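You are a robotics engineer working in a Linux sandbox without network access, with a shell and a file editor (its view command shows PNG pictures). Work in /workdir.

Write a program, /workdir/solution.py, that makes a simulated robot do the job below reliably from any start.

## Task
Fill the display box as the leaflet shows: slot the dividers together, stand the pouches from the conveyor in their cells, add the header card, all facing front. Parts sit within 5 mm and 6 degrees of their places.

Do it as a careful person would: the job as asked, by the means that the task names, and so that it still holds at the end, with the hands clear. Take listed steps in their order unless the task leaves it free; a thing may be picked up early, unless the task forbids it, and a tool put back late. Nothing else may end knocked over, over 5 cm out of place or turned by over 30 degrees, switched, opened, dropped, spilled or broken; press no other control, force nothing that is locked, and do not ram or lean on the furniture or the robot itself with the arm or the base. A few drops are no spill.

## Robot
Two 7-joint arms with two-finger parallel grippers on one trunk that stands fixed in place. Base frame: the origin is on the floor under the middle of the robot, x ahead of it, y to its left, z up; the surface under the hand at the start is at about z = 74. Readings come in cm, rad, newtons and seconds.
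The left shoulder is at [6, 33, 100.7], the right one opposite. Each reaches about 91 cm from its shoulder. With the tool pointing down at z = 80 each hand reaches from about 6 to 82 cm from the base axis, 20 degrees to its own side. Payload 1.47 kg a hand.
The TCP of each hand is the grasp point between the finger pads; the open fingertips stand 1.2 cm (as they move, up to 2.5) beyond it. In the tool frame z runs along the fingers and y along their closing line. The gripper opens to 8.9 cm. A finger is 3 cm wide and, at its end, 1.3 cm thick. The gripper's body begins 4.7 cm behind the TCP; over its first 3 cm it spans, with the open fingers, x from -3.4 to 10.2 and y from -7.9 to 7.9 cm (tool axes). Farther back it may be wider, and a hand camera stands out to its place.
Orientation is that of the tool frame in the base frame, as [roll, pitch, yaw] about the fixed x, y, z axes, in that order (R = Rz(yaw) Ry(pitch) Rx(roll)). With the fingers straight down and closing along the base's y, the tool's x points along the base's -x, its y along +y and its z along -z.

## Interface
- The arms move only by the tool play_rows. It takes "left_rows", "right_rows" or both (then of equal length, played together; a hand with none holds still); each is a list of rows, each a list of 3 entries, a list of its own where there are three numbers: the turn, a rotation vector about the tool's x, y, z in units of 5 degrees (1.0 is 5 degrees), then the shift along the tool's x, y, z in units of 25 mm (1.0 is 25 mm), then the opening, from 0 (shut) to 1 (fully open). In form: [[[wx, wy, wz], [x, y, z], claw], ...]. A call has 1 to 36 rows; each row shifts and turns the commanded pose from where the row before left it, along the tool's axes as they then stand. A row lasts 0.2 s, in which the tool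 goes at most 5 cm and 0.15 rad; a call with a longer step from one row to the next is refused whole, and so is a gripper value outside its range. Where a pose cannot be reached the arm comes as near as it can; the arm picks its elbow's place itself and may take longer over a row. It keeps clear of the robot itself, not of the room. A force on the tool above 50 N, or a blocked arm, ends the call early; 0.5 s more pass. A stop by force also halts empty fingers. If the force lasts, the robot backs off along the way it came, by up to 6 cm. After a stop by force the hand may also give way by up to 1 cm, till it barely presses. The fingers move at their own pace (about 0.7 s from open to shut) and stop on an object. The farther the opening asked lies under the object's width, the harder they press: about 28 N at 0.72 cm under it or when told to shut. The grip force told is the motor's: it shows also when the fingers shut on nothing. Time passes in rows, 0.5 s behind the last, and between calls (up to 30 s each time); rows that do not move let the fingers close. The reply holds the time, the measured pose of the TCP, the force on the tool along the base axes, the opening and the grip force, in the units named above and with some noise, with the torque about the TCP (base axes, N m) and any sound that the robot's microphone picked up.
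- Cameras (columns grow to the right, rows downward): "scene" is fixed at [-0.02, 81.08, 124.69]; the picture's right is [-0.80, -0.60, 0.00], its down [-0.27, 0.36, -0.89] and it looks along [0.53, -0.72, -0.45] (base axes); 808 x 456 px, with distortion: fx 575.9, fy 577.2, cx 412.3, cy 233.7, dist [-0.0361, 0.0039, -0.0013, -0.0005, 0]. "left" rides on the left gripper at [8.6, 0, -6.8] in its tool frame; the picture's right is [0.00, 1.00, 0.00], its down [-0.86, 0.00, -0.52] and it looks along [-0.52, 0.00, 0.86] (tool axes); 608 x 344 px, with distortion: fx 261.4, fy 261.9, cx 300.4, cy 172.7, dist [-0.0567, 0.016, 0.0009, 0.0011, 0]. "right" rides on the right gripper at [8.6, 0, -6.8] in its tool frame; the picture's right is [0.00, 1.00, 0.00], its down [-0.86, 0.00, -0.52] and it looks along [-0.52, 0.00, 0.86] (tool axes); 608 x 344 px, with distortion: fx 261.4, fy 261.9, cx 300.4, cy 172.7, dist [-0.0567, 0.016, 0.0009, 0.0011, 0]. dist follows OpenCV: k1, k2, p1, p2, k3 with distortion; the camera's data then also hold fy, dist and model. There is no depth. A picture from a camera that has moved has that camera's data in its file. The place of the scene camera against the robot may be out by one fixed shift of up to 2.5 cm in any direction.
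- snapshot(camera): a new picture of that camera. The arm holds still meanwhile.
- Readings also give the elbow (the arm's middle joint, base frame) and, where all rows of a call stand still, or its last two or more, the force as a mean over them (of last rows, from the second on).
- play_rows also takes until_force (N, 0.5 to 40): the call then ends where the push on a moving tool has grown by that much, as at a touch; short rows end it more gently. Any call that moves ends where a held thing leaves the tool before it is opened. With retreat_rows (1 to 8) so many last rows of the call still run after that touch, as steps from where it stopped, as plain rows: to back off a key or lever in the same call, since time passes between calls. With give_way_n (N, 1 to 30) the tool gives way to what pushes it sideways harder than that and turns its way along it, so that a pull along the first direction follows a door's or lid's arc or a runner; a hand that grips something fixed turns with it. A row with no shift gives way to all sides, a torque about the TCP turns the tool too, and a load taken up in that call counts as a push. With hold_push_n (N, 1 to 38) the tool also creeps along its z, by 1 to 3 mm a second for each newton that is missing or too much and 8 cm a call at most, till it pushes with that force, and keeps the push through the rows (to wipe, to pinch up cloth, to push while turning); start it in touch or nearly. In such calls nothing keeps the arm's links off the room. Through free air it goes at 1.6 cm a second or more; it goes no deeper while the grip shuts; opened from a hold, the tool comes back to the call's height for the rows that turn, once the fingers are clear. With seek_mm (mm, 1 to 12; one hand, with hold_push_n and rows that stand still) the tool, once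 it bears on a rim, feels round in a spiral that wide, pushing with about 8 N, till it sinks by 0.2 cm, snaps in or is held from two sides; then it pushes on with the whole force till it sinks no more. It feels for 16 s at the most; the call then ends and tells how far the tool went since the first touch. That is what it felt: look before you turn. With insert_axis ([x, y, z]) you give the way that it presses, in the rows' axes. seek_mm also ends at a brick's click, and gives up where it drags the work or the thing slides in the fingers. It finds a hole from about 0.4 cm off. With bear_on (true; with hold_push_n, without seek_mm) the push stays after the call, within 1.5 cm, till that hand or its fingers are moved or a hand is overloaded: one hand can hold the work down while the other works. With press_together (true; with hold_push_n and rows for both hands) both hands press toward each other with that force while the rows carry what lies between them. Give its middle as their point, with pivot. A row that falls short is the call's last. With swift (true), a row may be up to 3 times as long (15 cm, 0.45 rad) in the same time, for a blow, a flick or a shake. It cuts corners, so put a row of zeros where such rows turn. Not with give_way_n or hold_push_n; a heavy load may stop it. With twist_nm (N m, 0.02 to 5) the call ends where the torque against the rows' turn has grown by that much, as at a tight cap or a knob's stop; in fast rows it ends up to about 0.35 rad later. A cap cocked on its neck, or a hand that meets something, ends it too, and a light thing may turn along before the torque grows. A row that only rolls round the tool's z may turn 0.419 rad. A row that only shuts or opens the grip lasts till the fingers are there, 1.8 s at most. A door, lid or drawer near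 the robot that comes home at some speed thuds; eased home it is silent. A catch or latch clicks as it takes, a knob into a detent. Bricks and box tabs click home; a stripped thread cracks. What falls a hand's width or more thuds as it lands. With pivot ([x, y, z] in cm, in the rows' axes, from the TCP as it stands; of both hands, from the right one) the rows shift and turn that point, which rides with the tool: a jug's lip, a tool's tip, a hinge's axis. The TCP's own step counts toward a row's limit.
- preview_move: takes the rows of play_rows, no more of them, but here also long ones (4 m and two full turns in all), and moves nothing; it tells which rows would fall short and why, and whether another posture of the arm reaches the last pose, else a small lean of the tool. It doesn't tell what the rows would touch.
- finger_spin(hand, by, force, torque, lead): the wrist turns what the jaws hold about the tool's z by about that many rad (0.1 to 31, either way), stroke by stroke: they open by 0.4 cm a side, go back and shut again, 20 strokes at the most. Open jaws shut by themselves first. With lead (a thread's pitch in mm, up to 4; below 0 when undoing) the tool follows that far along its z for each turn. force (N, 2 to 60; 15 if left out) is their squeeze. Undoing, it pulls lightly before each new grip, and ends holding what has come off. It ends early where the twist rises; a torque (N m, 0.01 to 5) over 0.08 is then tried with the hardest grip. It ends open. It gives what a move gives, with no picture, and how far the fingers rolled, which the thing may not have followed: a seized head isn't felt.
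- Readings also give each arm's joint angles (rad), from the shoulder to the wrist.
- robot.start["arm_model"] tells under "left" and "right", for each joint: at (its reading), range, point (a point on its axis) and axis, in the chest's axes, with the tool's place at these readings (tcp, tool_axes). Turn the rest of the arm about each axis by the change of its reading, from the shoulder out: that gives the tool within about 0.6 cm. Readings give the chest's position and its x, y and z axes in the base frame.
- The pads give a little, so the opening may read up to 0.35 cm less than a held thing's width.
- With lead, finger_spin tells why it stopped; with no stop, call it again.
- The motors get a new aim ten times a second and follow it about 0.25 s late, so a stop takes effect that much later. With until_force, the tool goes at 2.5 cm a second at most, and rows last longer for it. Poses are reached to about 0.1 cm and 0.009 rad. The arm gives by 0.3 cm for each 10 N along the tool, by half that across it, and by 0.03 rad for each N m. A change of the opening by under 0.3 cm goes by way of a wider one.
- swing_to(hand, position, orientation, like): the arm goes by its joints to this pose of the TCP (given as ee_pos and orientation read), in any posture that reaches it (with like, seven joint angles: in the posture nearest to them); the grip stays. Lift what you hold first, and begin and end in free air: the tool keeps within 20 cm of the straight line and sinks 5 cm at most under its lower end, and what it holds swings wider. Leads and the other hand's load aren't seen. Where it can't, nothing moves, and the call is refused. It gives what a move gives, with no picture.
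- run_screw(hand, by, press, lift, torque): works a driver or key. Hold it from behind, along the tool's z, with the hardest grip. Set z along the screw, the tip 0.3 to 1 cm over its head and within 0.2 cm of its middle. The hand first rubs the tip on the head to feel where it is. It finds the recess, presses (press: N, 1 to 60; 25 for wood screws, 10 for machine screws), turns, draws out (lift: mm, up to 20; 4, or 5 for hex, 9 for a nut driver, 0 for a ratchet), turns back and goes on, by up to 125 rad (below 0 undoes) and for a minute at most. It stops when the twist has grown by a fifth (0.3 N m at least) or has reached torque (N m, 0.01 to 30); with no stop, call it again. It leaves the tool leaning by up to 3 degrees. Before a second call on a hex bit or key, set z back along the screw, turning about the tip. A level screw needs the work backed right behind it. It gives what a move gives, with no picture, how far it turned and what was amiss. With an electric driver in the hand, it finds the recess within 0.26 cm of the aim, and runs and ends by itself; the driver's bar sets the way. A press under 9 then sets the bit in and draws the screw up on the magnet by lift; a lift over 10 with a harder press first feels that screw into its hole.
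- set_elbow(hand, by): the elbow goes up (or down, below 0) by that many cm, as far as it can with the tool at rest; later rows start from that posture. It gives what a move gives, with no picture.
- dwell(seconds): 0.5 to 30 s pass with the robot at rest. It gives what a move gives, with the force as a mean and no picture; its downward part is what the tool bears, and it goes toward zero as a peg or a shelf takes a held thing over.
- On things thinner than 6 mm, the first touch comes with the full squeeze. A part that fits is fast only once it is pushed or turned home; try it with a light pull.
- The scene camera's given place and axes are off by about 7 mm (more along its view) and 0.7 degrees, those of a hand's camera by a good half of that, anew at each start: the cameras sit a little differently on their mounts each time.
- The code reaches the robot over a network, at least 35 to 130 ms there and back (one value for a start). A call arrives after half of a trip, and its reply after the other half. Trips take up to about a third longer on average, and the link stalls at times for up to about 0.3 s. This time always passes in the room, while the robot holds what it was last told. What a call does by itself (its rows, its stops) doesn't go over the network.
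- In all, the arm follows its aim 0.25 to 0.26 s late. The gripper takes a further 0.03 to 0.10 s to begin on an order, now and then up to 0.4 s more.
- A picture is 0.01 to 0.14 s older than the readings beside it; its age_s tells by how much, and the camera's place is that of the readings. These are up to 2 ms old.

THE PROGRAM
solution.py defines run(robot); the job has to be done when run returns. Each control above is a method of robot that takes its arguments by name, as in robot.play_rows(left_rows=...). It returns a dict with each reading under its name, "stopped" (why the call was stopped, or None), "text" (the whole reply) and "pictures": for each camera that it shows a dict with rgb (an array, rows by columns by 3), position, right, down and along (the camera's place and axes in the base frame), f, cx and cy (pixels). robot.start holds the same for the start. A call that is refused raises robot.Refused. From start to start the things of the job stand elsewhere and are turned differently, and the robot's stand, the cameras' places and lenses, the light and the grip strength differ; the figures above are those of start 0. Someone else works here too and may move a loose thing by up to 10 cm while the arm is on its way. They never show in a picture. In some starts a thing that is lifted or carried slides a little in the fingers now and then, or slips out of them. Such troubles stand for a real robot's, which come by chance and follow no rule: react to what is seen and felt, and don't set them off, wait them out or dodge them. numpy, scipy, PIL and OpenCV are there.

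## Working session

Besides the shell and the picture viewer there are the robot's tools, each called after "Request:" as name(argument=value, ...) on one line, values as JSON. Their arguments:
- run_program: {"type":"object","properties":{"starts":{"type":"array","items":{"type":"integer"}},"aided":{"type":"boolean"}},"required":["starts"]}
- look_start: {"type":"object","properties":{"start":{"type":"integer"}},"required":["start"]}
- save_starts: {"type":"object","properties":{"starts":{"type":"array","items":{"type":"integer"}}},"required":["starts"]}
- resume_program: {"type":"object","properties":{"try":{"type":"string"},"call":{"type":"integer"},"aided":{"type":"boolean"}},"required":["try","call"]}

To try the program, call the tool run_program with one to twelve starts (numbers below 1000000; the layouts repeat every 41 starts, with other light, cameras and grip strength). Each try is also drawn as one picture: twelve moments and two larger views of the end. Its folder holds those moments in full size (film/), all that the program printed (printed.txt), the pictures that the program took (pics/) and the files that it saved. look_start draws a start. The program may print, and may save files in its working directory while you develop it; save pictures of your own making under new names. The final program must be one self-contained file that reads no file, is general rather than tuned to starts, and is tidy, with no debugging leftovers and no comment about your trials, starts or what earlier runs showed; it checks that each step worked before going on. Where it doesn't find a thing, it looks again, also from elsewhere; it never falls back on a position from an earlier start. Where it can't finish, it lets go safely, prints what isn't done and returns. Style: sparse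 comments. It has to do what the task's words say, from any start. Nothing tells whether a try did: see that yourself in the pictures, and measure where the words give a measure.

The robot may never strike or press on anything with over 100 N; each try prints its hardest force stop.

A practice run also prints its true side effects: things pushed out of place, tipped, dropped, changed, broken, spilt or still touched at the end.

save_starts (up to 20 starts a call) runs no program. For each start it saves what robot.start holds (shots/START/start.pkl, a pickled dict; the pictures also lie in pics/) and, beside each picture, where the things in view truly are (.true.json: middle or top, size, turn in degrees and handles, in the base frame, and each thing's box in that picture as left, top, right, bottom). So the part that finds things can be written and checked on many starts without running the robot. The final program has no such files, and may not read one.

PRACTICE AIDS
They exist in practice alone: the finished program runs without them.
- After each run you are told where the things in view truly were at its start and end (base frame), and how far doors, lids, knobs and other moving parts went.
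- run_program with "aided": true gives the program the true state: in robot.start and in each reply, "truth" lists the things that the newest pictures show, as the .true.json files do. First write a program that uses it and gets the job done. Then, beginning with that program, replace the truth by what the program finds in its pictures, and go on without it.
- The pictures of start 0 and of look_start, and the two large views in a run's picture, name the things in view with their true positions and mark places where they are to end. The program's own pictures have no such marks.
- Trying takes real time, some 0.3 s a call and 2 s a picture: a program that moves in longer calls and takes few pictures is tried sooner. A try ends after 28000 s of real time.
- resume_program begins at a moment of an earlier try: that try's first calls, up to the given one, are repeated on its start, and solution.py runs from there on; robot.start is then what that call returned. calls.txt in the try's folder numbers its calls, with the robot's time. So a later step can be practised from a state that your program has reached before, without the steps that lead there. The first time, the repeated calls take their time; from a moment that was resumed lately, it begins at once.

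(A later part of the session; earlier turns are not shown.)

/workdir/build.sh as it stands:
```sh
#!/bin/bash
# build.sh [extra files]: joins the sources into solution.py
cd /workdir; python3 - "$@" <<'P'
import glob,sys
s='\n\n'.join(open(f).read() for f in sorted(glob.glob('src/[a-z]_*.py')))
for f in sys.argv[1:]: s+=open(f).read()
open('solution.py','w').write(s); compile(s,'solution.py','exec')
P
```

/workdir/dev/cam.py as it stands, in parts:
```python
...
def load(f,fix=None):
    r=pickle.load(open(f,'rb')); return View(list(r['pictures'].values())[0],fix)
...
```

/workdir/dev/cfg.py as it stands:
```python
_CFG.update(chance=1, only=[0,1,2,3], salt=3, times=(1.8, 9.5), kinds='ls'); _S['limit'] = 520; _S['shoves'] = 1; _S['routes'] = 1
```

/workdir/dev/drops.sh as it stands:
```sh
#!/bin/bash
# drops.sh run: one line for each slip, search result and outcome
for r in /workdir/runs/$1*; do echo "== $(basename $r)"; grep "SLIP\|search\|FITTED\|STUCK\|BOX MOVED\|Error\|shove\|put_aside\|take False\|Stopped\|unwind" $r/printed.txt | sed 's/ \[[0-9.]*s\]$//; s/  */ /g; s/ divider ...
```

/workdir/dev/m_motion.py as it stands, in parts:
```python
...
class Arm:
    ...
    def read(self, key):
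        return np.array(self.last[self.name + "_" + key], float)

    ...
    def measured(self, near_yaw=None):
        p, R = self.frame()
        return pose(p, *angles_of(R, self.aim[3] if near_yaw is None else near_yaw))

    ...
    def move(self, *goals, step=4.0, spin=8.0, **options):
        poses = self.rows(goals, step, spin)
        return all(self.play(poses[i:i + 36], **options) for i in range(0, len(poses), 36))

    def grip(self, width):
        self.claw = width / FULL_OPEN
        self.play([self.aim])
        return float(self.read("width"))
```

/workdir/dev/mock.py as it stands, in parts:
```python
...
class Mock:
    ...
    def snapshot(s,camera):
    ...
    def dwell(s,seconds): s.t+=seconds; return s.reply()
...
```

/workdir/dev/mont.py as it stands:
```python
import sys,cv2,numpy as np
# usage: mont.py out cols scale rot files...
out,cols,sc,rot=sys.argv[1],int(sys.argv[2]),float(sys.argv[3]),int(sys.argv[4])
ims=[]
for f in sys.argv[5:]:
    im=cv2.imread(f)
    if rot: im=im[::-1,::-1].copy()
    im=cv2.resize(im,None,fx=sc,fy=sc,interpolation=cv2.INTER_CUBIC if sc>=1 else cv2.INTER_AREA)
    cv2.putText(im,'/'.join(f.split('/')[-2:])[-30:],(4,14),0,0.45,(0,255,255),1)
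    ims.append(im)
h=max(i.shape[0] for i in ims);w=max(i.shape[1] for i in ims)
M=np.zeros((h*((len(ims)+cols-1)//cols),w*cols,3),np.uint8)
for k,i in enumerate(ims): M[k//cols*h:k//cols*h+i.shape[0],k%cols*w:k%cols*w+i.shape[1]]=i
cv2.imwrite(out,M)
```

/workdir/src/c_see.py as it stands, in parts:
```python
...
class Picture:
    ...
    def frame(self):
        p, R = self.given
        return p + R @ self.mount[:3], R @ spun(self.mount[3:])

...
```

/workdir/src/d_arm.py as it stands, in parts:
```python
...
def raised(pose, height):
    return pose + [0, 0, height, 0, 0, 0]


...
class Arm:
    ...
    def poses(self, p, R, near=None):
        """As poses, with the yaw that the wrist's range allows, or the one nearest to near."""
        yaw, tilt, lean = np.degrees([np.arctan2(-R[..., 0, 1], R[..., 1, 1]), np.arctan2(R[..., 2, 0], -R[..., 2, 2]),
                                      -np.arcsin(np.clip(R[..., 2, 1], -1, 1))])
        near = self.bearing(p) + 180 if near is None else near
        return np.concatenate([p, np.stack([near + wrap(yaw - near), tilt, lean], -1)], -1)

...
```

Request:
run_program(starts=[3,4,5,6,7,8], aided=true)

```text
start 3: the program ran to its end; ended at 315 s after 86 calls; force stops 0; side effects: none; picture: runs/029_start3/film.png
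truly, at the start (base frame, cm): long divider strip middle [46.5, 45.5, 77.5], turned -90.0 degrees; short divider strip middle [49.0, -12.0, 77.6], turned -90.0 degrees; long divider strip middle [52.0, 45.5, 77.5], turned -90.0 degrees; short divider strip middle [55.0, -12.0, 77.6], turned -90.0 degrees; header card middle [57.9, 45.5, 83.8], turned -90.0 degrees; mini pouch middle [70.4, 53.5, 85.5], turned -102.0 degrees; mini pouch middle [69.9, 44.2, 85.5], turned -97.0 degrees; mini pouch middle [69.4, 34.8, 85.5], turned -81.0 degrees; mini pouch middle [69.9, 24.7, 85.5], turned -88.0 degrees; mini pouch middle [69.1, 14.3, 85.5], turned 108.0 degrees; mini pouch middle [68.6, 2.5, 85.5], turned -77.0 degrees; mini pouch middle [70.0, -6.5, 85.5], turned -90.0 degrees; mini pouch middle [69.7, -15.5, 85.5], turned -84.0 degrees; mini pouch middle [71.1, -33.0, 85.5], turned -81.0 degrees; display box middle [52.4, 15.0, 77.7], turned -90.0 degrees
truly, at the end (base frame, cm): long divider strip middle [55.5, 16.7, 77.5], turned -91.0 degrees; short divider strip middle [49.0, -12.0, 77.6], turned -90.0 degrees; long divider strip middle [52.0, 45.5, 77.5], turned -90.0 degrees; short divider strip middle [55.0, -12.0, 77.6], turned -90.0 degrees; header card middle [57.9, 45.5, 83.8], turned -90.0 degrees; mini pouch middle [70.4, 53.5, 85.5], turned -102.0 degrees; mini pouch middle [69.9, 44.2, 85.5], turned -97.0 degrees; mini pouch middle [69.4, 34.8, 85.5], turned -81.0 degrees; mini pouch middle [69.9, 24.7, 85.5], turned -88.0 degrees; mini pouch middle [69.1, 14.3, 85.5], turned 108.0 degrees; mini pouch middle [68.6, 2.5, 85.5], turned -77.0 degrees; mini pouch middle [70.0, -6.5, 85.5], turned -90.0 degrees; mini pouch middle [69.7, -15.5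, 85.5], turned -84.0 degrees; mini pouch middle [71.1, -33.0, 85.5], turned -81.0 degrees; nut pouch middle [28.8, -87.5, 92.8], turned -87.0 degrees; nut pouch middle [10.8, -87.5, 92.8], turned -93.0 degrees

start 4: the program ran to its end; ended at 544 s after 198 calls; force stops 0; side effects: none; picture: runs/029_start4/film.png
truly, at the start (base frame, cm): long divider strip middle [41.5, 40.5, 77.5], turned -90.0 degrees; short divider strip middle [44.0, -17.0, 77.6], turned -90.0 degrees; long divider strip middle [47.0, 40.5, 77.5], turned -90.0 degrees; short divider strip middle [50.0, -17.0, 77.6], turned -90.0 degrees; header card middle [52.9, 40.5, 83.8], turned -90.0 degrees; mini pouch middle [65.4, 47.3, 85.5], turned -100.0 degrees; mini pouch middle [65.0, 38.5, 85.5], turned -91.0 degrees; mini pouch middle [65.0, 28.5, 85.5], turned -84.0 degrees; mini pouch middle [65.0, 17.5, 85.5], turned -93.0 degrees; mini pouch middle [65.0, 8.5, 85.5], turned -87.0 degrees; mini pouch middle [64.8, -1.4, 85.5], turned -101.0 degrees; mini pouch middle [66.2, -11.8, 85.5], turned -90.0 degrees; mini pouch middle [66.1, -22.0, 85.5], turned -150.0 degrees; mini pouch middle [66.1, -36.4, 85.5], turned -64.0 degrees; display box middle [47.4, 10.0, 77.7], turned -90.0 degrees
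truly, at the end (base frame, cm): long divider strip middle [49.5, 10.0, 77.1], turned -90.0 degrees; short divider strip middle [47.1, 13.9, 77.2], turned -1.0 degrees; long divider strip middle [44.8, 10.0, 77.1], turned -90.0 degrees; short divider strip middle [47.2, 6.1, 77.1], turned -180.0 degrees; header card middle [52.9, 40.5, 83.8], turned -90.0 degrees; mini pouch middle [65.4, 47.3, 85.5], turned -100.0 degrees; mini pouch middle [65.0, 38.5, 85.5], turned -91.0 degrees; mini pouch middle [65.0, 28.5, 85.5], turned -84.0 degrees; mini pouch middle [65.0, 17.5, 85.5], turned -93.0 degrees; mini pouch middle [65.0, 8.5, 85.5], turned -87.0 degrees; mini pouch middle [64.8, -1.4, 85.5], turned -101.0 degrees; mini pouch middle [66.2, -11.8, 85.5], turned -90.0 degrees; mini pouch middle [66.1, -22.0, 85.5], turned -150.0 degrees; mini pouch middle [66.1, -36.4, 85.5], turned -64.0 degrees; nut pouch middle [23.8, -92.5, 92.8], turned -87.0 degrees

start 5: the program ran to its end; ended at 493 s after 204 calls; force stops 0; side effects: none; picture: runs/029_start5/film.png
truly, at the start (base frame, cm): long divider strip middle [41.5, 30.5, 77.5], turned -90.0 degrees; short divider strip middle [44.0, -27.0, 77.6], turned -90.0 degrees; long divider strip middle [47.0, 30.5, 77.5], turned -90.0 degrees; short divider strip middle [50.0, -27.0, 77.6], turned -90.0 degrees; header card middle [52.9, 30.5, 83.8], turned -90.0 degrees; mini pouch middle [64.1, 41.7, 85.5], turned 57.0 degrees; mini pouch middle [64.7, 31.9, 85.5], turned -96.0 degrees; mini pouch middle [65.2, 18.4, 85.5], turned -88.0 degrees; mini pouch middle [66.2, 8.3, 85.5], turned -30.0 degrees; mini pouch middle [65.3, -1.9, 85.5], turned -90.0 degrees; mini pouch middle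 [65.3, -11.3, 85.5], turned -99.0 degrees; mini pouch middle [64.0, -22.3, 85.5], turned -126.0 degrees; mini pouch middle [65.0, -31.5, 85.5], turned -83.0 degrees; mini pouch middle [64.2, -41.1, 85.5], turned 103.0 degrees; display box middle [47.4, 0.0, 77.7], turned -90.0 degrees
truly, at the end (base frame, cm): long divider strip middle [49.6, -0.2, 77.1], turned -90.0 degrees; short divider strip middle [47.2, 3.8, 77.2], turned 180.0 degrees; long divider strip middle [44.8, -0.2, 77.1], turned -90.0 degrees; short divider strip middle [47.3, -4.1, 77.2], turned 0.0 degrees; header card middle [52.9, 30.5, 83.8], turned -90.0 degrees; mini pouch middle [64.1, 41.7, 85.5], turned 57.0 degrees; mini pouch middle [64.7, 31.9, 85.5], turned -96.0 degrees; mini pouch middle [65.2, 18.4, 85.5], turned -88.0 degrees; mini pouch middle [66.2, 8.3, 85.5], turned -30.0 degrees; mini pouch middle [65.3, -1.9, 85.5], turned -90.0 degrees; mini pouch middle [65.3, -11.3, 85.5], turned -99.0 degrees; mini pouch middle [64.0, -22.3, 85.5], turned -126.0 degrees; mini pouch middle [65.0, -31.5, 85.5], turned -83.0 degrees; mini pouch middle [64.2, -41.1, 85.5], turned 103.0 degrees

start 6: the program ran to its end; ended at 411 s after 169 calls; force stops 0; side effects: none; picture: runs/029_start6/film.png
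truly, at the start (base frame, cm): long divider strip middle [46.5, 45.5, 77.5], turned -90.0 degrees; short divider strip middle [49.0, -12.0, 77.6], turned -90.0 degrees; long divider strip middle [52.0, 45.5, 77.5], turned -90.0 degrees; short divider strip middle [55.0, -12.0, 77.6], turned -90.0 degrees; header card middle [57.9, 45.5, 83.8], turned -90.0 degrees; mini pouch middle [70.7, 52.8, 85.5], turned -98.0 degrees; mini pouch middle [71.0, 42.7, 85.5], turned -90.0 degrees; mini pouch middle [70.0, 33.5, 85.5], turned -84.0 degrees; mini pouch middle [70.8, 23.9, 85.5], turned -45.0 degrees; mini pouch middle [67.5, 14.5, 85.5], turned -2.0 degrees; mini pouch middle [68.5, 2.4, 85.5], turned -176.0 degrees; mini pouch middle [69.7, -7.8, 85.5], turned 151.0 degrees; mini pouch middle [69.7, -16.8, 85.5], turned -78.0 degrees; mini pouch middle [70.4, -32.6, 85.5], turned 8.0 degrees; display box middle [52.4, 15.0, 77.7], turned -90.0 degrees
truly, at the end (base frame, cm): long divider strip middle [54.4, 15.0, 77.1], turned -90.0 degrees; short divider strip middle [52.1, 19.0, 77.2], turned 0.0 degrees; long divider strip middle [49.7, 14.9, 77.1], turned 90.0 degrees; short divider strip middle [52.0, 11.1, 77.2], turned -180.0 degrees; header card middle [57.9, 45.5, 83.8], turned -90.0 degrees; mini pouch middle [70.7, 52.8, 85.5], turned -98.0 degrees; mini pouch middle [71.0, 42.7, 85.5], turned -90.0 degrees; mini pouch middle [70.0, 33.5, 85.5], turned -84.0 degrees; mini pouch middle [70.8, 23.9, 85.5], turned -45.0 degrees; mini pouch middle [67.5, 14.5, 85.5], turned -2.0 degrees; mini pouch middle [68.5, 2.4, 85.5], turned -176.0 degrees; mini pouch middle [69.7, -7.8, 85.5], turned 151.0 degrees; mini pouch middle [69.7, -16.8, 85.5],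 turned -78.0 degrees; mini pouch middle [70.4, -32.6, 85.5], turned 8.0 degrees; nut pouch middle [28.7, -87.5, 92.8], turned -87.0 degrees; nut pouch middle [10.7, -87.5, 92.8], turned -93.0 degrees

start 7: the program ran to its end; ended at 431 s after 173 calls; force stops 0; side effects: none; picture: runs/029_start7/film.png
truly, at the start (base frame, cm): long divider strip middle [31.5, 40.5, 77.5], turned -90.0 degrees; short divider strip middle [34.0, -17.0, 77.6], turned -90.0 degrees; long divider strip middle [37.0, 40.5, 77.5], turned -90.0 degrees; short divider strip middle [40.0, -17.0, 77.6], turned -90.0 degrees; header card middle [42.9, 40.5, 83.8], turned -90.0 degrees; mini pouch middle [55.0, 49.3, 85.5], turned -97.0 degrees; mini pouch middle [55.0, 38.5, 85.5], turned -91.0 degrees; mini pouch middle [55.3, 29.8, 85.5], turned -87.0 degrees; mini pouch middle [54.4, 19.0, 85.5], turned -92.0 degrees; mini pouch middle [54.8, 8.9, 85.5], turned -86.0 degrees; mini pouch middle [54.6, -2.7, 85.5], turned -99.0 degrees; mini pouch middle [54.3, -11.7, 85.5], turned -87.0 degrees; mini pouch middle [54.7, -21.7, 85.5], turned -85.0 degrees; mini pouch middle [55.2, -33.2, 85.5], turned 53.0 degrees; display box middle [37.4, 10.0, 77.7], turned -90.0 degrees; display leaflet middle [77.4, 5.0, 96.3], turned -90.0 degrees
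truly, at the end (base frame, cm): long divider strip middle [39.2, 9.8, 77.1], turned -90.0 degrees; short divider strip middle [36.8, 13.8, 77.2], turned -180.0 degrees; long divider strip middle [34.5, 9.8, 77.1], turned -90.0 degrees; short divider strip middle [36.8, 5.9, 77.2], turned 0.0 degrees; header card middle [42.9, 40.5, 83.8], turned -90.0 degrees; mini pouch middle [55.0, 49.3, 85.5], turned -97.0 degrees; mini pouch middle [55.0, 38.5, 85.5], turned -91.0 degrees; mini pouch middle [55.3, 29.8, 85.5], turned -87.0 degrees; mini pouch middle [54.4, 19.0, 85.5], turned -92.0 degrees; mini pouch middle [54.8, 8.9, 85.5], turned -86.0 degrees; mini pouch middle [54.6, -2.7, 85.5], turned -99.0 degrees; mini pouch middle [54.3, -11.7, 85.5], turned -87.0 degrees; mini pouch middle [54.7, -21.7, 85.5], turned -85.0 degrees; mini pouch middle [55.2, -33.2, 85.5], turned 53.0 degrees

start 8: the program ran to its end; ended at 402 s after 178 calls; force stops 0; side effects: none; picture: runs/029_start8/film.png
truly, at the start (base frame, cm): long divider strip middle [41.5, 25.5, 77.5], turned -90.0 degrees; short divider strip middle [44.0, -32.0, 77.6], turned -90.0 degrees; long divider strip middle [47.0, 25.5, 77.5], turned -90.0 degrees; short divider strip middle [50.0, -32.0, 77.6], turned -90.0 degrees; header card middle [52.9, 25.5, 83.8], turned -90.0 degrees; mini pouch middle [64.7, 33.8, 85.5], turned -101.0 degrees; mini pouch middle [65.1, 23.6, 85.5], turned -84.0 degrees; mini pouch middle [64.7, 14.7, 85.5], turned -82.0 degrees; mini pouch middle [65.4, 2.9, 85.5], turned -92.0 degrees; mini pouch middle [64.7, -7.6, 85.5], turned -89.0 degrees; mini pouch middle [65.0, -16.5, 85.5], turned -97.0 degrees; mini pouch middle [65.9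, -23.8, 85.5], turned 13.0 degrees; mini pouch middle [63.8, -37.3, 85.5], turned 59.0 degrees; mini pouch middle [65.5, -49.1, 85.5], turned -88.0 degrees; display box middle [47.4, -5.0, 77.7], turned -90.0 degrees
truly, at the end (base frame, cm): long divider strip middle [49.4, -4.9, 77.1], turned -90.0 degrees; short divider strip middle [47.1, -1.0, 77.1], turned -180.0 degrees; long divider strip middle [44.7, -5.0, 77.1], turned -90.0 degrees; short divider strip middle [47.1, -8.9, 77.1], turned 0.0 degrees; header card middle [52.9, 25.5, 83.8], turned -90.0 degrees; mini pouch middle [64.7, 33.8, 85.5], turned -101.0 degrees; mini pouch middle [65.1, 23.6, 85.5], turned -84.0 degrees; mini pouch middle [64.7, 14.7, 85.5], turned -82.0 degrees; mini pouch middle [65.4, 2.9, 85.5], turned -92.0 degrees; mini pouch middle [64.7, -7.6, 85.5], turned -89.0 degrees; mini pouch middle [65.0, -16.5, 85.5], turned -97.0 degrees; mini pouch middle [65.9, -23.8, 85.5], turned 13.0 degrees; mini pouch middle [63.8, -37.3, 85.5], turned 59.0 degrees; mini pouch middle [65.5, -49.1, 85.5], turned -88.0 degrees
```

```bash
cd /workdir; dev/drops.sh 029
```

```text
== 029_start3
p19 SLIP long [7.96 -30.37 6.55]
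p21  lies ['[3.5 1.6 3.5] y-91 T90']
p27 shove False long at [3.5 1.8 3.4] y-92 t90 ERR [-0.06 0.15 -0.07] dy-1 T90
p29  lies ['[3.5 1.6 3.5] y-91 T90']
p31 shove False long at [3.5 1.7 3.6] y-92 t89 ERR [-0.03 0.14 0.07] dy-1 T90
p33  lies ['[3.5 1.6 3.5] y-91 T90']
p35 shove False long at [3.4 2. 3.5] y-92 t91 ERR [-0.1 0.37 -0.04] dy-1 T90
p35 STUCK a long can't be reached long divider at [3.4 2. 3.5] y-92 t91 ERR [-0.1 0.37 -0.04] dy-1 T90
Stopped: a long can't be reached
== 029_start4
p20 SLIP long [7.92 -30.56 4.95]
p20 FITTED long [-0.08 0.15 -0. ] dy-0 T0
p23 SLIP long [-1.32 -16.61 7.44]
p25  lies ['[-1.4 19.2 7.6] y-90 T11']
p29 FITTED long [-0.09 -0.05 -0. ] dy180 T0
p32 SLIP short [3.06 30.99 6.53]
p32 FITTED short [-0.07 0.1 -0. ] dy1 T0
p35 SLIP short [-3.12 8.58 5.87]
p37  lies ['[-1.5 -21.6 2.7] y-45 T90']
p40 SLIP short [-0.18 -0.07 8.03]
p42  lies ['[-1.3 -20.4 2.5] y-42 T75']
p49 FITTED short [-0.18 0. -0. ] dy-0 T0
== 029_start5
p19 SLIP long [3.93 -24.08 7.45]
p21  lies ['[-1.7 8.3 7.3] y-90 T21']
p25 FITTED long [-0.09 -0.12 0. ] dy-0 T0
p29 FITTED long [-0.1 0.1 0. ] dy-0 T0
p33 FITTED short [-0.01 -0.06 0. ] dy-0 T0
p36 SLIP short [-1.32 3.89 4.88]
p38  lies ['[5.4 -23.4 2.2] y-60 T108']
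p46 FITTED short [-0.08 0.12 -0.1 ] dy-0 T0
== 029_start6
p20 FITTED long [-0.04 0.03 0. ] dy-0 T0
p23 SLIP long [-2.39 -30.53 7.36]
p25  lies ['[-3.5 3.7 3.8] y-86 T91']
p32 FITTED long [-0.02 -0.07 -0. ] dy-0 T0
p35 SLIP short [2.99 30.94 6.47]
p35 FITTED short [-0.11 -0.12 0. ] dy0 T0
p39 FITTED short [0. -0.02 -0.1 ] dy0 T1
== 029_start7
p19 SLIP long [4.06 -25.9 7.36]
p21  lies ['[-1.6 3.8 6.4] y-90 T16']
p25 FITTED long [0.1 -0.02 0. ] dy-0 T0
p29 FITTED long [-0.09 0.18 0. ] dy-0 T0
p32 SLIP short [2.41 22.26 7.51]
p34  lies ['[-0.8 -8.1 6.3] y-90 T35']
p38 FITTED short [0.14 0.03 0. ] dy-180 T0
p42 FITTED short [0.07 0.09 -0.1 ] dy0 T0
== 029_start8
p20 FITTED long [-0.12 0.17 -0. ] dy0 T0
p24 FITTED long [-0.1 0.07 -0. ] dy0 T0
p28 FITTED short [0.11 -0.08 0. ] dy0 T0
p31 SLIP short [-3.18 20.95 6.58]
p33  lies ['[-0.6 -7.4 6.1] y-180 T90']
p40 FITTED short [0.02 -0.04 0. ] dy0 T0
```

```bash
cd /workdir; grep -il "drag" old/* old/*/* dev/* 2>/dev/null | head; cat dev/stage.py; grep -n "p2[3-7] " runs/029_start3/printed.txt | cut -c1-200; python3 - <<'P'
import pickle,numpy as np
np.set_printoptions(precision=3,suppress=True)
d=pickle.load(open('/workdir/runs/029_start3/p028.pkl','rb')); print(d['call'],d['things'][0],d['things'][1])
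d=pickle.load(open('/workdir/runs/029_start3/p027.pkl','rb')); print(d['call'],d['things'][1])
P
python3 dev/mont.py dev/v.png 2 1 0 runs/029_start3/p022.png runs/029_start3/p023.png
```

```text
# ---- practice only: put a part down somewhere awkward, as if it had slipped ----
_STARTS = {0: [40.3, 22.7, 108.1, 37.5, -11.4, 107.4], 1: [42.8, 34.1, 101.1, 50.1, -2.6, 108.3], 2: [41.3, 20.8, 108.1, 44.5, -12.6, 102.1], 3: [46.8, 37.2, 109.3, 38.8, -5.1, 109.1], 4: [34.8, 18.0, 110.2, 37.6, -10.8, 106.8], 5: [41.7, 20.0, 105.5, 41.7, -20.0, 102.0], 6: [38.3, 26.0, 106.7, 45.0, -10.7, 105.0], 7: [38.7, 30.8, 105.7, 45.1, -10.5, 104.3], 8: [43.5, 15.7, 103.5, 34.1, -19.2, 111.0], 9: [42.6, 18.1, 104.6, 42.1, -19.3, 102.9], 10: [38.0, 9.5, 107.4, 41.6, -20.3, 104.0], 11: [44.0, 14.2, 100.2, 35.1, -60.5, 110.4], 12: [40.2, 23.0, 108.1, 42.7, -17.8, 106.1], 13: [42.5, 18.4, 103.9, 32.9, -62.7, 111.3], 14: [39.1, 24.7, 107.3, 44.7, -12.1, 103.1], 15: [45.5, 34.5, 105.8, 44.5, -12.8, 100.6], 16: [42.9, 17.4, 101.0, 39.5, -24.0, 105.8], 17: [42.4, 18.4, 100.8, 41.0, -21.5, 105.3], 18: [36.3, 28.7, 111.6, 37.3, -11.8, 111.1], 19: [41.2, 21.0, 104.5, 34.7, -18.2, 110.1], 20: [38.0, 26.4, 110.9, 38.0, -9.4, 108.2], 21: [43.7, 23.5, 110.1, 42.1, -19.2, 106.6], 22: [42.6, 32.2, 101.6, 46.1, -4.1, 110.2], 23: [40.9, 21.6, 104.6, 43.0, -17.3, 107.1], 24: [36.9, 13.1, 108.9, 42.7, -17.8, 108.0], 25: [40.2, 23.0, 106.4, 44.6, -12.5, 101.8], 26: [40.4, 22.6, 103.9, 43.1, -16.8, 106.9], 27: [36.3, 14.6, 111.6, 42.9, -17.3, 100.6], 28: [40.0, 23.2, 108.0, 44.8, -11.8, 103.2], 29: [38.2, 8.8, 111.5, 41.8, -19.9, 104.5], 30: [46.6, 64.8, 101.1, 41.5, -20.4, 107.2], 31: [35.1, 60.5, 100.8, 41.1, -21.2, 109.2], 32: [40.7, 22.1, 105.9, 37.9, -9.9, 108.2], 33: [38.5, 25.8, 110.8, 37.4, -11.5, 109.6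], 34: [42.4, 18.6, 101.5, 41.1, -21.3, 104.2], 35: [35.0, 60.6, 103.7, 41.8, -19.9, 106.5], 36: [43.9, 30.4, 102.2, 38.1, -8.9, 108.0], 37: [35.8, 15.8, 111.2, 42.0, -19.5, 101.7], 38: [36.8, 13.4, 108.3, 41.1, -21.3, 102.6], 39: [39.3, 24.4, 106.9, 45.6, -8.0, 102.0], 40: [35.8, 15.9, 108.7, 42.4, -18.6, 107.6]}
_STAGE = {}
_G = dict(todo=None, order=None)
_assign = Job.assign
def _assign2(j):
    order = _assign(j); s = j.robot.start; here = np.r_[s['left_ee_pos'], s['right_ee_pos']]
    n = min(_STARTS, key=lambda k: np.abs(here - _STARTS[k]).sum()); plan = _STAGE[n]; _log('START', n)
    _G['todo'] = {id(order[k]): v for k, v in plan.items() if v}
    return [order[k] for k in plan]
Job.assign = _assign2
_carry = Job.carry
def _carry2(j, arm, goal):
    spec = _G['todo'].pop(id(arm.load), None); t = arm.load
    if spec is None: return _carry(j, arm, goal)
    x, y, foot, yaw, lean = spec; best = None
    for flip in (0, 180):
        R = j.box.R @ turn('z', yaw + flip) @ turn('y', lean * (-1 if flip else 1)); low = t.hull[np.argsort(t.hull @ R[2])[:2]].mean(0) * [0, 0, 1]
        p = j.box.world(np.array([x, y, foot])) - R @ low; pose = j.holding_at(arm, p, R); c = arm.strain(pose) + 3 * bool(flip) * (t.kind in ('pouch', 'header card'))
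        if best is None or c < best[0]: best = c, pose
    r = _carry(j, arm, raised(best[1], 2)) and arm.move(best[1], step=1); j.follow_load(arm); _log('STAGED', r, spec)
    arm.load = None; arm.grip(3.5); arm.move(backed(arm.aim, 4.5), step=2); arm.grip(0); arm.load = t
    return False
Job.carry = _carry2
_fit = Job.fit
def _fit2(j, t):
    try: _fit(j, t); _log('FITTED', _cmp(t))
    except Stuck as e:
        _log('STUCK', e, _cmp(t))
        for a in j.arms:
            if a.load: j.put_aside(a)
Job.fit = _fit2
_beginnings = Job.beginnings
def _beginnings2(j, t, arm, *a):
    cost, coming = _beginnings(j, t, arm, *a); spec = _G['todo'].get(id(t))
    return cost + (20 if spec and arm.side * (spec[1] + j.box.p[1]) < 0 else 0), coming
Job.beginnings = _beginnings2
27: 150.6 c61 p23 search 215 [3.5 1.7 3.4] t90 | 4 [8.3 1.3 3.9] t3 TRUE ['[3.5 1.6 3.5] y-91 T90'] [17.9s]
28: 150.6 c61 p23 climb crease score 220 views 4 [0.5s]
29: 150.6 c61 p23 pin_down True long divider at [3.4 1.7 3.4] y88 t90 ERR [-0.09  0.1  -0.1 ] dy179 T90 [4.5s]
30: 150.6 c61 p23 locate long divider at [3.4 1.7 3.4] y88 t90 ERR [-0.09  0.1  -0.1 ] dy179 T90 doubt [0.01 0.03 0.23 0.06] [35.8s]
31: 150.6 c61 p23 relay_plan None [2.6s]
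32: 181.7 c65 p25 climb crease score 123 views 2 [0.3s]
33: 181.7 c65 p25 pin_down True long divider at [3.4 1.8 3.4] y88 t92 ERR [-0.09  0.19 -0.08] dy179 T90 [2.4s]
34: 181.7 c65 p25 locate long divider at [3.4 1.8 3.4] y88 t92 ERR [-0.09  0.19 -0.08] dy179 T90 doubt [0.01 0.03 0.23 0.06] [3.5s]
35: 181.7 c65 p25 relay_plan None [1.8s]
36: 191.4 c69 p27 climb crease score 130 views 2 [0.3s]
37: 191.4 c69 p27 pin_down True long divider at [3.5 1.8 3.4] y-92 t90 ERR [-0.06  0.15 -0.07] dy-1 T90 [2.5s]
38: 191.4 c69 p27 locate long divider at [3.5 1.8 3.4] y-92 t90 ERR [-0.06  0.15 -0.07] dy-1 T90 doubt [0.01 0.03 0.23 0.06] [3.8s]
39: 191.4 c69 p27 relay_plan None [1.7s]
40: 191.4 c69 p27 shove False long divider at [3.5 1.8 3.4] y-92 t90 ERR [-0.06  0.15 -0.07] dy-1 T90 [0.6s]
71 ('box', array([51.961, 15.108, 74.   ]), array([[ 1.   ,  0.003, -0.   ],
       [-0.003,  1.   ,  0.   ],
       [ 0.   , -0.   ,  1.   ]])) ('long divider', None, array([[ 0.   ,  0.027,  1.   ],
       [ 0.238,  0.971, -0.026],
       [-0.971,  0.238, -0.006]]))
69 ('long divider', array([55.412, 16.893, 77.42 ]), array([[ 0.021, -0.028,  0.999],
       [-0.23 , -0.973, -0.022],
       [ 0.973, -0.229, -0.027]]))
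```

View /workdir/dev/v.png

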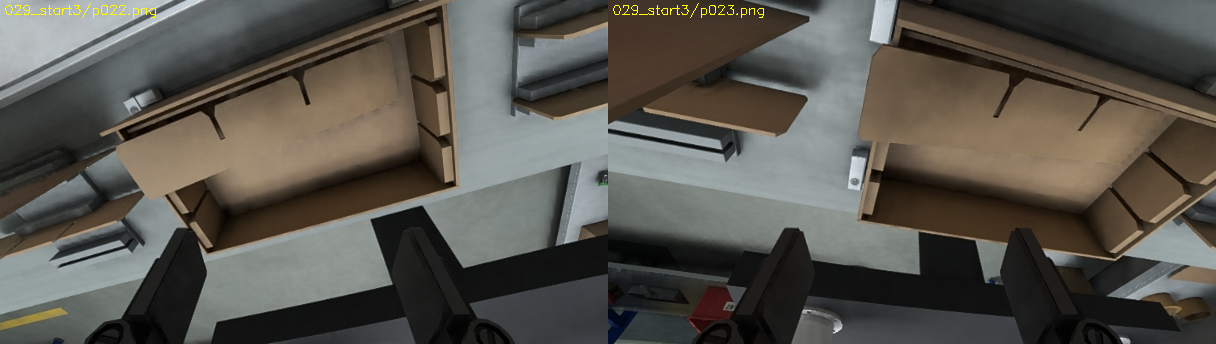

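```bash
cd /workdir; sed -n 66,72p runs/029_start3/calls.txt; cat > dev/x1.py <<'P'

np.set_printoptions(precision=2, suppress=True, linewidth=200)
class A(Arm):
    def __init__(s, robot, name):
        s.robot, s.name, s.last = robot, name, robot.start; s.side = 1 if name == 'left' else -1; s.opening = 8.9; s.load = None; s.shoulder = np.array([6, 33 * s.side, 100.7]); s.aim_here()
    def aim_here(s): s.aim = s.poses(*s.frame())
def run(robot):
    if 'left_ee_pos' not in robot.start: robot.start = robot.dwell(seconds=.5)
    a = A(robot, 'left'); print(a.aim, robot.start['right_ee_pos'])
    def show(tag):
        r = robot.snapshot(camera='scene'); r2 = robot.snapshot(camera='left')
        T = {u['name']: u for u in r['truth'] + r2['truth'] if abs(u['centre'][1] - 15) < 14 and ('long' in u['name'] or 'box' in u['name'])}
        print(tag, a.measured(), a.read('wrist_force'), str(a.last['stopped'])[:30], [(u['centre'], u['yaw'], u['tilt']) for u in T.values()])
    a.move(raised(a.aim, 5)); a.opening = 0
    p = np.array([55.0, 16.6, 77.5 + 2.5, 180, 0, 13.])
    a.move(raised(p, 14), raised(p, 2.5)); a.move(raised(p, -1), step=.15, until_force=2); show('touch')
    a.move(a.aim + [-3, 0, 0, 0, 0, 0], step=.4, hold_push_n=4); a.aim_here(); show('drag x')
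    a.move(a.aim + [0, 2, 0, 0, 0, 0], step=.4, hold_push_n=4); a.aim_here(); show('drag y')
    a.move(a.aim + [0, 0, 0, 8, 0, 0], spin=1, hold_push_n=4); a.aim_here(); show('turn')
    a.move(raised(a.aim, 3)); show('up'); a.grip(4); p = a.aim.copy()
    a.move(raised(p, -6), step=.15, until_force=2); show('touch')
    a.move(a.aim + [0, 0, 0, -12, 0, 0], spin=1, hold_push_n=4); a.aim_here(); show('turn')
    a.move(a.aim + [1, 0, 0, 0, 0, 0], step=.4, hold_push_n=2); a.aim_here(); show('drag x')
    a.move(raised(a.aim, 6)); show('up')
P
./build.sh dev/x1.py
```

```text
66 189.1 s play_rows
67 189.2 s snapshot
68 191.4 s play_rows
69 191.5 s snapshot
70 198.8 s play_rows
71 198.9 s snapshot
72 201.5 s play_rows
```

Request:
resume_program(try="029_start3", call=68, aided=true)

```text
start 3: the program ran to its end; ended at 212 s after 30 calls; force stops 0; side effects: none; picture: runs/030_start3/film.png
truly, at the start (base frame, cm): long divider strip middle [46.5, 45.5, 77.5], turned -90.0 degrees; short divider strip middle [49.0, -12.0, 77.6], turned -90.0 degrees; long divider strip middle [52.0, 45.5, 77.5], turned -90.0 degrees; short divider strip middle [55.0, -12.0, 77.6], turned -90.0 degrees; header card middle [57.9, 45.5, 83.8], turned -90.0 degrees; mini pouch middle [70.4, 53.5, 85.5], turned -102.0 degrees; mini pouch middle [69.9, 44.2, 85.5], turned -97.0 degrees; mini pouch middle [69.4, 34.8, 85.5], turned -81.0 degrees; mini pouch middle [69.9, 24.7, 85.5], turned -88.0 degrees; mini pouch middle [69.1, 14.3, 85.5], turned 108.0 degrees; mini pouch middle [68.6, 2.5, 85.5], turned -77.0 degrees; mini pouch middle [70.0, -6.5, 85.5], turned -90.0 degrees; mini pouch middle [69.7, -15.5, 85.5], turned -84.0 degrees; mini pouch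 middle [71.1, -33.0, 85.5], turned -81.0 degrees; display box middle [52.4, 15.0, 77.7], turned -90.0 degrees
truly, at the end (base frame, cm): long divider strip middle [55.5, 18.4, 77.7], turned -90.0 degrees; short divider strip middle [49.0, -12.0, 77.6], turned -90.0 degrees; long divider strip middle [52.0, 45.5, 77.5], turned -90.0 degrees; short divider strip middle [55.0, -12.0, 77.6], turned -90.0 degrees; header card middle [57.9, 45.5, 83.8], turned -90.0 degrees; mini pouch middle [70.4, 53.5, 85.5], turned -102.0 degrees; mini pouch middle [69.9, 44.2, 85.5], turned -97.0 degrees; mini pouch middle [69.4, 34.8, 85.5], turned -81.0 degrees; mini pouch middle [69.9, 24.7, 85.5], turned -88.0 degrees; mini pouch middle [69.1, 14.3, 85.5], turned 108.0 degrees; mini pouch middle [68.6, 2.5, 85.5], turned -77.0 degrees; mini pouch middle [70.0, -6.5, 85.5], turned -90.0 degrees; mini pouch middle [69.7, -15.5, 85.5], turned -84.0 degrees; mini pouch middle [71.1, -33.0, 85.5], turned -81.0 degrees; display box middle [52.5, 15.2, 77.7], turned -90.0 degrees; nut pouch middle [28.8, -87.5, 92.8], turned -87.0 degrees
[ 52.42  25.04  91.38 188.31   1.6   -0.03] [35.95, -56.11, 109.96]
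touch [ 54.99  16.55  80.08 179.71   0.    12.98] [ 0.8 -0.5  1. ] stopped in row 19 (left hand): [([55.7, 16.9, 77.5], -90.0, 90), ([52.4, 15.0, 77.7], -90.0, 0)]
drag x [ 52.14  16.54  80.04 179.69   0.41  12.93] [ 2.9 -0.2  5. ] None [([55.2, 17.0, 77.5], -90.0, 90), ([52.2, 15.0, 77.7], -90.0, 0)]
drag y [ 52.05  18.26  80.31 179.54   0.23  12.7 ] [-0.1 -3.5  5.2] None [([55.2, 18.1, 77.6], -90.0, 90), ([52.2, 15.2, 77.7], -90.0, 0)]
turn [ 51.97  18.42  80.4  188.09   0.29  13.1 ] [-0.6 -1.8  4.5] None [([55.1, 18.4, 77.7], -90.0, 90), ([52.2, 15.2, 77.7], -90.0, 0)]
up [ 51.98  18.4   83.21 187.93   0.12  12.93] [-0.4 -0.8  0.2] None [([55.0, 18.4, 77.7], -90.0, 90), ([52.2, 15.2, 77.7], -90.0, 0)]
touch [ 52.    18.54  80.53 187.93   0.12  13.04] [0.7 0.3 0.8] stopped in row 20 (left hand): [([55.1, 18.4, 77.7], -90.0, 90), ([52.2, 15.2, 77.7], -90.0, 0)]
turn [ 51.99  18.66  80.44 176.06   0.29  13.21] [-1.9 -0.2  4. ] None [([55.4, 18.4, 77.7], -90.0, 90), ([52.4, 15.2, 77.7], -90.0, 0)]
drag x [ 52.99  18.6   80.44 175.97   0.18  13.1 ] [-1.8 -0.2  3.3] None [([55.6, 18.4, 77.7], -90.0, 90), ([52.5, 15.2, 77.7], -90.0, 0)]
up [ 52.93  18.56  86.34 175.87   0.24  12.87] [-0.3  0.3 -0.1] None [([55.5, 18.4, 77.7], -90.0, 90), ([52.5, 15.2, 77.7], -90.0, 0)]
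```

```bash
cd /workdir; echo "_CFG.update(chance=.55, only=None, salt=4, times=(1.8, 9.5), kinds='ph'); _S['limit'] = 1100; _S['shoves'] = 1" > dev/cfg.py; ./build.sh dev/hook.py dev/inject.py dev/cfg.py
```

```text
(no output)
```

Request:
run_program(starts=[9,10,11,12,13,14], aided=true)

```text
start 9: the program ran to its end; ended at 1243 s after 542 calls; force stops 0; side effects: none; picture: runs/031_start9/film.png
truly, at the start (base frame, cm): long divider strip middle [36.5, 30.5, 77.5], turned -90.0 degrees; short divider strip middle [39.0, -27.0, 77.6], turned -90.0 degrees; long divider strip middle [42.0, 30.5, 77.5], turned -90.0 degrees; short divider strip middle [45.0, -27.0, 77.6], turned -90.0 degrees; header card middle [47.9, 30.5, 83.8], turned -90.0 degrees; mini pouch middle [60.6, 41.8, 85.5], turned -97.0 degrees; mini pouch middle [60.5, 30.5, 85.5], turned -96.0 degrees; mini pouch middle [59.3, 20.7, 85.5], turned -165.0 degrees; mini pouch middle [60.1, 9.3, 85.5], turned -105.0 degrees; mini pouch middle [60.1, -2.4, 85.5], turned -84.0 degrees; mini pouch middle [58.5, -13.0, 85.5], turned 161.0 degrees; mini pouch middle [60.0, -21.5, 85.5], turned -90.0 degrees; mini pouch middle [58.8, -30.1, 85.5], turned 6.0 degrees; mini pouch middle [60.7, -47.9, 85.5], turned -179.0 degrees; display box middle [42.4, 0.0, 77.7], turned -90.0 degrees; display leaflet middle [82.6, -5.8, 96.3], turned -92.0 degrees
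truly, at the end (base frame, cm): long divider strip middle [44.4, -0.2, 77.1], turned -90.0 degrees; short divider strip middle [42.1, 3.9, 77.1], turned -3.0 degrees; long divider strip middle [39.7, 0.1, 77.1], turned -90.0 degrees; short divider strip middle [42.1, -4.0, 77.2], turned -4.0 degrees; header card middle [49.5, -0.1, 83.4], turned -90.0 degrees; mini pouch middle [46.9, -0.1, 79.9], turned -90.0 degrees; mini pouch middle [46.9, 7.9, 79.9], turned -90.0 degrees; mini pouch middle [47.0, -7.9, 79.9], turned -90.0 degrees; mini pouch middle [42.1, -7.8, 79.9], turned -90.0 degrees; mini pouch middle [42.3, 7.7, 79.9], turned -90.0 degrees; mini pouch middle [42.1, -0.1, 79.9], turned -90.0 degrees; mini pouch middle [37.5, 7.7, 79.9], turned -90.0 degrees; mini pouch middle [37.6, 0.0, 79.9], turned -90.0 degrees; mini pouch middle [37.5, -8.0, 79.9], turned -91.0 degrees

start 10: the program ran to its end; ended at 2898 s after 953 calls; force stops 0; side effects: none; picture: runs/031_start10/film.png
truly, at the start (base frame, cm): long divider strip middle [46.5, 25.5, 77.5], turned -90.0 degrees; short divider strip middle [49.0, -32.0, 77.6], turned -90.0 degrees; long divider strip middle [52.0, 25.5, 77.5], turned -90.0 degrees; short divider strip middle [55.0, -32.0, 77.6], turned -90.0 degrees; header card middle [57.9, 25.5, 83.8], turned -90.0 degrees; mini pouch middle [71.6, 31.7, 85.5], turned -3.0 degrees; mini pouch middle [69.7, 23.2, 85.5], turned -97.0 degrees; mini pouch middle [70.0, 13.5, 85.5], turned -84.0 degrees; mini pouch middle [70.1, 4.3, 85.5], turned -91.0 degrees; mini pouch middle [70.1, -5.9, 85.5], turned -83.0 degrees; mini pouch middle [70.3, -16.0, 85.5], turned -99.0 degrees; mini pouch middle [71.3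, -26.3, 85.5], turned 83.0 degrees; mini pouch middle [69.6, -41.5, 85.5], turned -85.0 degrees; mini pouch middle [70.9, -52.8, 85.5], turned -73.0 degrees; display box middle [52.4, -5.0, 77.7], turned -90.0 degrees
truly, at the end (base frame, cm): long divider strip middle [54.3, -4.9, 77.1], turned -90.0 degrees; short divider strip middle [51.9, -1.0, 77.1], turned -180.0 degrees; long divider strip middle [49.6, -4.9, 77.1], turned -90.0 degrees; short divider strip middle [51.9, -8.9, 77.1], turned -180.0 degrees; header card middle [59.2, -5.1, 83.4], turned -90.0 degrees; mini pouch middle [56.6, 2.7, 79.9], turned -90.0 degrees; mini pouch middle [63.6, 7.4, 80.2], turned -91.0 degrees; mini pouch middle [52.0, -13.0, 79.9], turned -90.0 degrees; mini pouch middle [52.2, 3.0, 79.9], turned -89.0 degrees; mini pouch middle [52.1, -4.9, 79.9], turned -90.0 degrees; mini pouch middle [47.4, 2.9, 79.9], turned -90.0 degrees; mini pouch middle [47.5, -5.1, 79.9], turned -90.0 degrees; mini pouch middle [47.3, -12.9, 79.9], turned -90.0 degrees

start 11: the program ran to its end; ended at 2307 s after 799 calls; force stops 0; side effects: none; picture: runs/031_start11/film.png
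truly, at the start (base frame, cm): long divider strip middle [46.5, 30.5, 77.5], turned -90.0 degrees; short divider strip middle [49.0, -27.0, 77.6], turned -90.0 degrees; long divider strip middle [52.0, 30.5, 77.5], turned -90.0 degrees; short divider strip middle [55.0, -27.0, 77.6], turned -90.0 degrees; header card middle [57.9, 30.5, 83.8], turned -90.0 degrees; mini pouch middle [70.2, 38.9, 85.5], turned -98.0 degrees; mini pouch middle [69.2, 29.7, 85.5], turned -86.0 degrees; mini pouch middle [70.6, 16.5, 85.5], turned -85.0 degrees; mini pouch middle [67.4, 7.6, 85.5], turned -139.0 degrees; mini pouch middle [69.7, -1.1, 85.5], turned -91.0 degrees; mini pouch middle [70.0, -11.5, 85.5], turned -97.0 degrees; mini pouch middle [69.5, -22.2, 85.5], turned -85.0 degrees; mini pouch middle [69.5, -35.4, 85.5], turned -82.0 degrees; mini pouch middle [71.7, -44.7, 85.5], turned -67.0 degrees; display box middle [52.4, 0.0, 77.7], turned -90.0 degrees; nut pouch middle [28.8, -102.5, 92.8], turned -87.0 degrees
truly, at the end (base frame, cm): long divider strip middle [54.5, -0.2, 77.1], turned -90.0 degrees; short divider strip middle [52.2, 3.8, 77.2], turned -180.0 degrees; long divider strip middle [49.8, -0.2, 77.1], turned -90.0 degrees; short divider strip middle [52.1, -4.1, 77.2], turned 180.0 degrees; header card middle [59.7, -0.1, 83.4], turned -90.0 degrees; mini pouch middle [56.9, 0.0, 79.9], turned -90.0 degrees; mini pouch middle [62.1, 27.2, 76.4], turned -2.0 degrees; mini pouch middle [56.9, -8.0, 79.9], turned -90.0 degrees; mini pouch middle [52.2, -7.9, 79.9], turned -90.0 degrees; mini pouch middle [52.0, 7.9, 79.9], turned -90.0 degrees; mini pouch middle [52.1, 0.0, 79.9], turned -90.0 degrees; mini pouch middle [47.6, 7.8, 79.9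], turned -90.0 degrees; mini pouch middle [47.4, 0.0, 79.9], turned -90.0 degrees; mini pouch middle [47.5, -7.9, 79.9], turned -90.0 degrees

start 12: the program ran to its end; ended at 2663 s after 916 calls; force stops 0; side effects: none; picture: runs/031_start12/film.png
truly, at the start (base frame, cm): long divider strip middle [36.5, 35.5, 77.5], turned -90.0 degrees; short divider strip middle [39.0, -22.0, 77.6], turned -90.0 degrees; long divider strip middle [42.0, 35.5, 77.5], turned -90.0 degrees; short divider strip middle [45.0, -22.0, 77.6], turned -90.0 degrees; header card middle [47.9, 35.5, 83.8], turned -90.0 degrees; mini pouch middle [58.8, 42.1, 85.5], turned 98.0 degrees; mini pouch middle [60.0, 33.5, 85.5], turned -91.0 degrees; mini pouch middle [60.1, 23.1, 85.5], turned -83.0 degrees; mini pouch middle [61.0, 10.1, 85.5], turned -180.0 degrees; mini pouch middle [59.7, 2.4, 85.5], turned -88.0 degrees; mini pouch middle [59.9, -7.4, 85.5], turned -93.0 degrees; mini pouch middle [60.1, -16.6, 85.5], turned -77.0 degrees; mini pouch middle [59.7, -25.8, 85.5], turned -86.0 degrees; mini pouch middle [60.6, -41.1, 85.5], turned 20.0 degrees; display box middle [42.4, 5.0, 77.7], turned -90.0 degrees
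truly, at the end (base frame, cm): long divider strip middle [44.2, 5.2, 77.2], turned 90.0 degrees; short divider strip middle [41.9, 9.2, 77.1], turned -2.0 degrees; long divider strip middle [39.6, 5.2, 77.1], turned -90.0 degrees; short divider strip middle [41.9, 1.2, 77.1], turned 178.0 degrees; header card middle [48.5, 28.8, 80.9], turned -79.0 degrees; mini pouch middle [47.0, 5.1, 79.9], turned -90.0 degrees; mini pouch middle [45.5, 13.1, 80.1], turned -89.0 degrees; mini pouch middle [46.7, -2.8, 79.9], turned -89.0 degrees; mini pouch middle [41.9, -2.7, 79.9], turned -89.0 degrees; mini pouch middle [46.0, 11.9, 85.7], turned -73.0 degrees; mini pouch middle [41.8, 5.3, 79.9], turned -90.0 degrees; mini pouch middle [37.3, 12.8, 79.9], turned -90.0 degrees; mini pouch middle [37.2, 5.3, 79.9], turned -90.0 degrees; mini pouch middle [37.3, -2.6, 79.9], turned -90.0 degrees

start 13: the program ran to its end; ended at 2439 s after 888 calls; force stops 0; side effects: none; picture: runs/031_start13/film.png
truly, at the start (base frame, cm): long divider strip middle [46.5, 25.5, 77.5], turned -90.0 degrees; short divider strip middle [49.0, -32.0, 77.6], turned -90.0 degrees; long divider strip middle [52.0, 25.5, 77.5], turned -90.0 degrees; short divider strip middle [55.0, -32.0, 77.6], turned -90.0 degrees; header card middle [57.9, 25.5, 83.8], turned -90.0 degrees; mini pouch middle [71.3, 36.1, 85.5], turned 121.0 degrees; mini pouch middle [69.2, 23.1, 85.5], turned -178.0 degrees; mini pouch middle [70.0, 13.5, 85.5], turned -84.0 degrees; mini pouch middle [70.8, 6.2, 85.5], turned 177.0 degrees; mini pouch middle [69.5, -6.7, 85.5], turned -83.0 degrees; mini pouch middle [70.4, -16.0, 85.5], turned -101.0 degrees; mini pouch middle [70.4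, -26.2, 85.5], turned -99.0 degrees; mini pouch middle [71.3, -35.6, 85.5], turned 171.0 degrees; mini pouch middle [71.5, -56.7, 85.5], turned 5.0 degrees; display box middle [52.4, -5.0, 77.7], turned -90.0 degrees
truly, at the end (base frame, cm): long divider strip middle [54.5, -4.7, 77.1], turned -90.0 degrees; short divider strip middle [52.2, -0.8, 77.1], turned 0.0 degrees; long divider strip middle [49.8, -4.7, 77.1], turned -90.0 degrees; short divider strip middle [52.0, -8.7, 77.1], turned 0.0 degrees; header card middle [60.8, -0.5, 81.0], turned -90.0 degrees; mini pouch middle [56.8, -4.9, 79.9], turned -89.0 degrees; mini pouch middle [56.8, 3.1, 79.9], turned -90.0 degrees; mini pouch middle [56.9, -12.7, 79.9], turned -90.0 degrees; mini pouch middle [52.2, -12.6, 79.9], turned -90.0 degrees; mini pouch middle [51.9, 3.1, 79.9], turned -91.0 degrees; mini pouch middle [52.1, -4.9, 79.9], turned -90.0 degrees; mini pouch middle [58.2, -23.2, 75.2], turned -113.0 degrees; mini pouch middle [47.4, -4.9, 79.9], turned -89.0 degrees; mini pouch middle [47.5, -12.8, 79.9], turned -90.0 degrees

start 14: the program ran to its end; ended at 3555 s after 1101 calls; force stops 0; side effects: none; picture: runs/031_start14/film.png
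truly, at the start (base frame, cm): long divider strip middle [46.5, 35.5, 77.5], turned -90.0 degrees; short divider strip middle [49.0, -22.0, 77.6], turned -90.0 degrees; long divider strip middle [52.0, 35.5, 77.5], turned -90.0 degrees; short divider strip middle [55.0, -22.0, 77.6], turned -90.0 degrees; header card middle [57.9, 35.5, 83.8], turned -90.0 degrees; mini pouch middle [70.6, 43.8, 85.5], turned -99.0 degrees; mini pouch middle [69.7, 33.0, 85.5], turned -96.0 degrees; mini pouch middle [69.6, 23.1, 85.5], turned -87.0 degrees; mini pouch middle [69.7, 14.2, 85.5], turned -87.0 degrees; mini pouch middle [69.9, 5.4, 85.5], turned -90.0 degrees; mini pouch middle [70.1, -6.5, 85.5], turned -105.0 degrees; mini pouch middle [70.0, -16.5, 85.5], turned -90.0 degrees; mini pouch middle [71.1, -25.7, 85.5], turned 110.0 degrees; mini pouch middle [69.5, -40.6, 85.5], turned -90.0 degrees; display box middle [52.4, 5.0, 77.7], turned -90.0 degrees
truly, at the end (base frame, cm): long divider strip middle [54.2, 5.1, 77.1], turned -90.0 degrees; short divider strip middle [51.9, 9.0, 77.1], turned -180.0 degrees; long divider strip middle [49.5, 5.1, 77.1], turned -90.0 degrees; short divider strip middle [51.8, 1.2, 77.1], turned -180.0 degrees; header card middle [58.1, 35.5, 83.8], turned -90.0 degrees; mini pouch middle [56.6, 5.0, 79.9], turned -90.0 degrees; mini pouch middle [56.7, 13.0, 79.9], turned -90.0 degrees; mini pouch middle [56.6, -2.9, 79.9], turned -90.0 degrees; mini pouch middle [69.7, 14.2, 85.5], turned -87.0 degrees; mini pouch middle [62.4, 16.6, 77.7], turned -15.0 degrees; mini pouch middle [52.0, 4.8, 79.9], turned -90.0 degrees; mini pouch middle [47.3, 13.0, 79.9], turned -90.0 degrees; mini pouch middle [48.8, 1.8, 85.4],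 turned 162.0 degrees; mini pouch middle [69.5, -40.6, 85.5], turned -90.0 degrees
```

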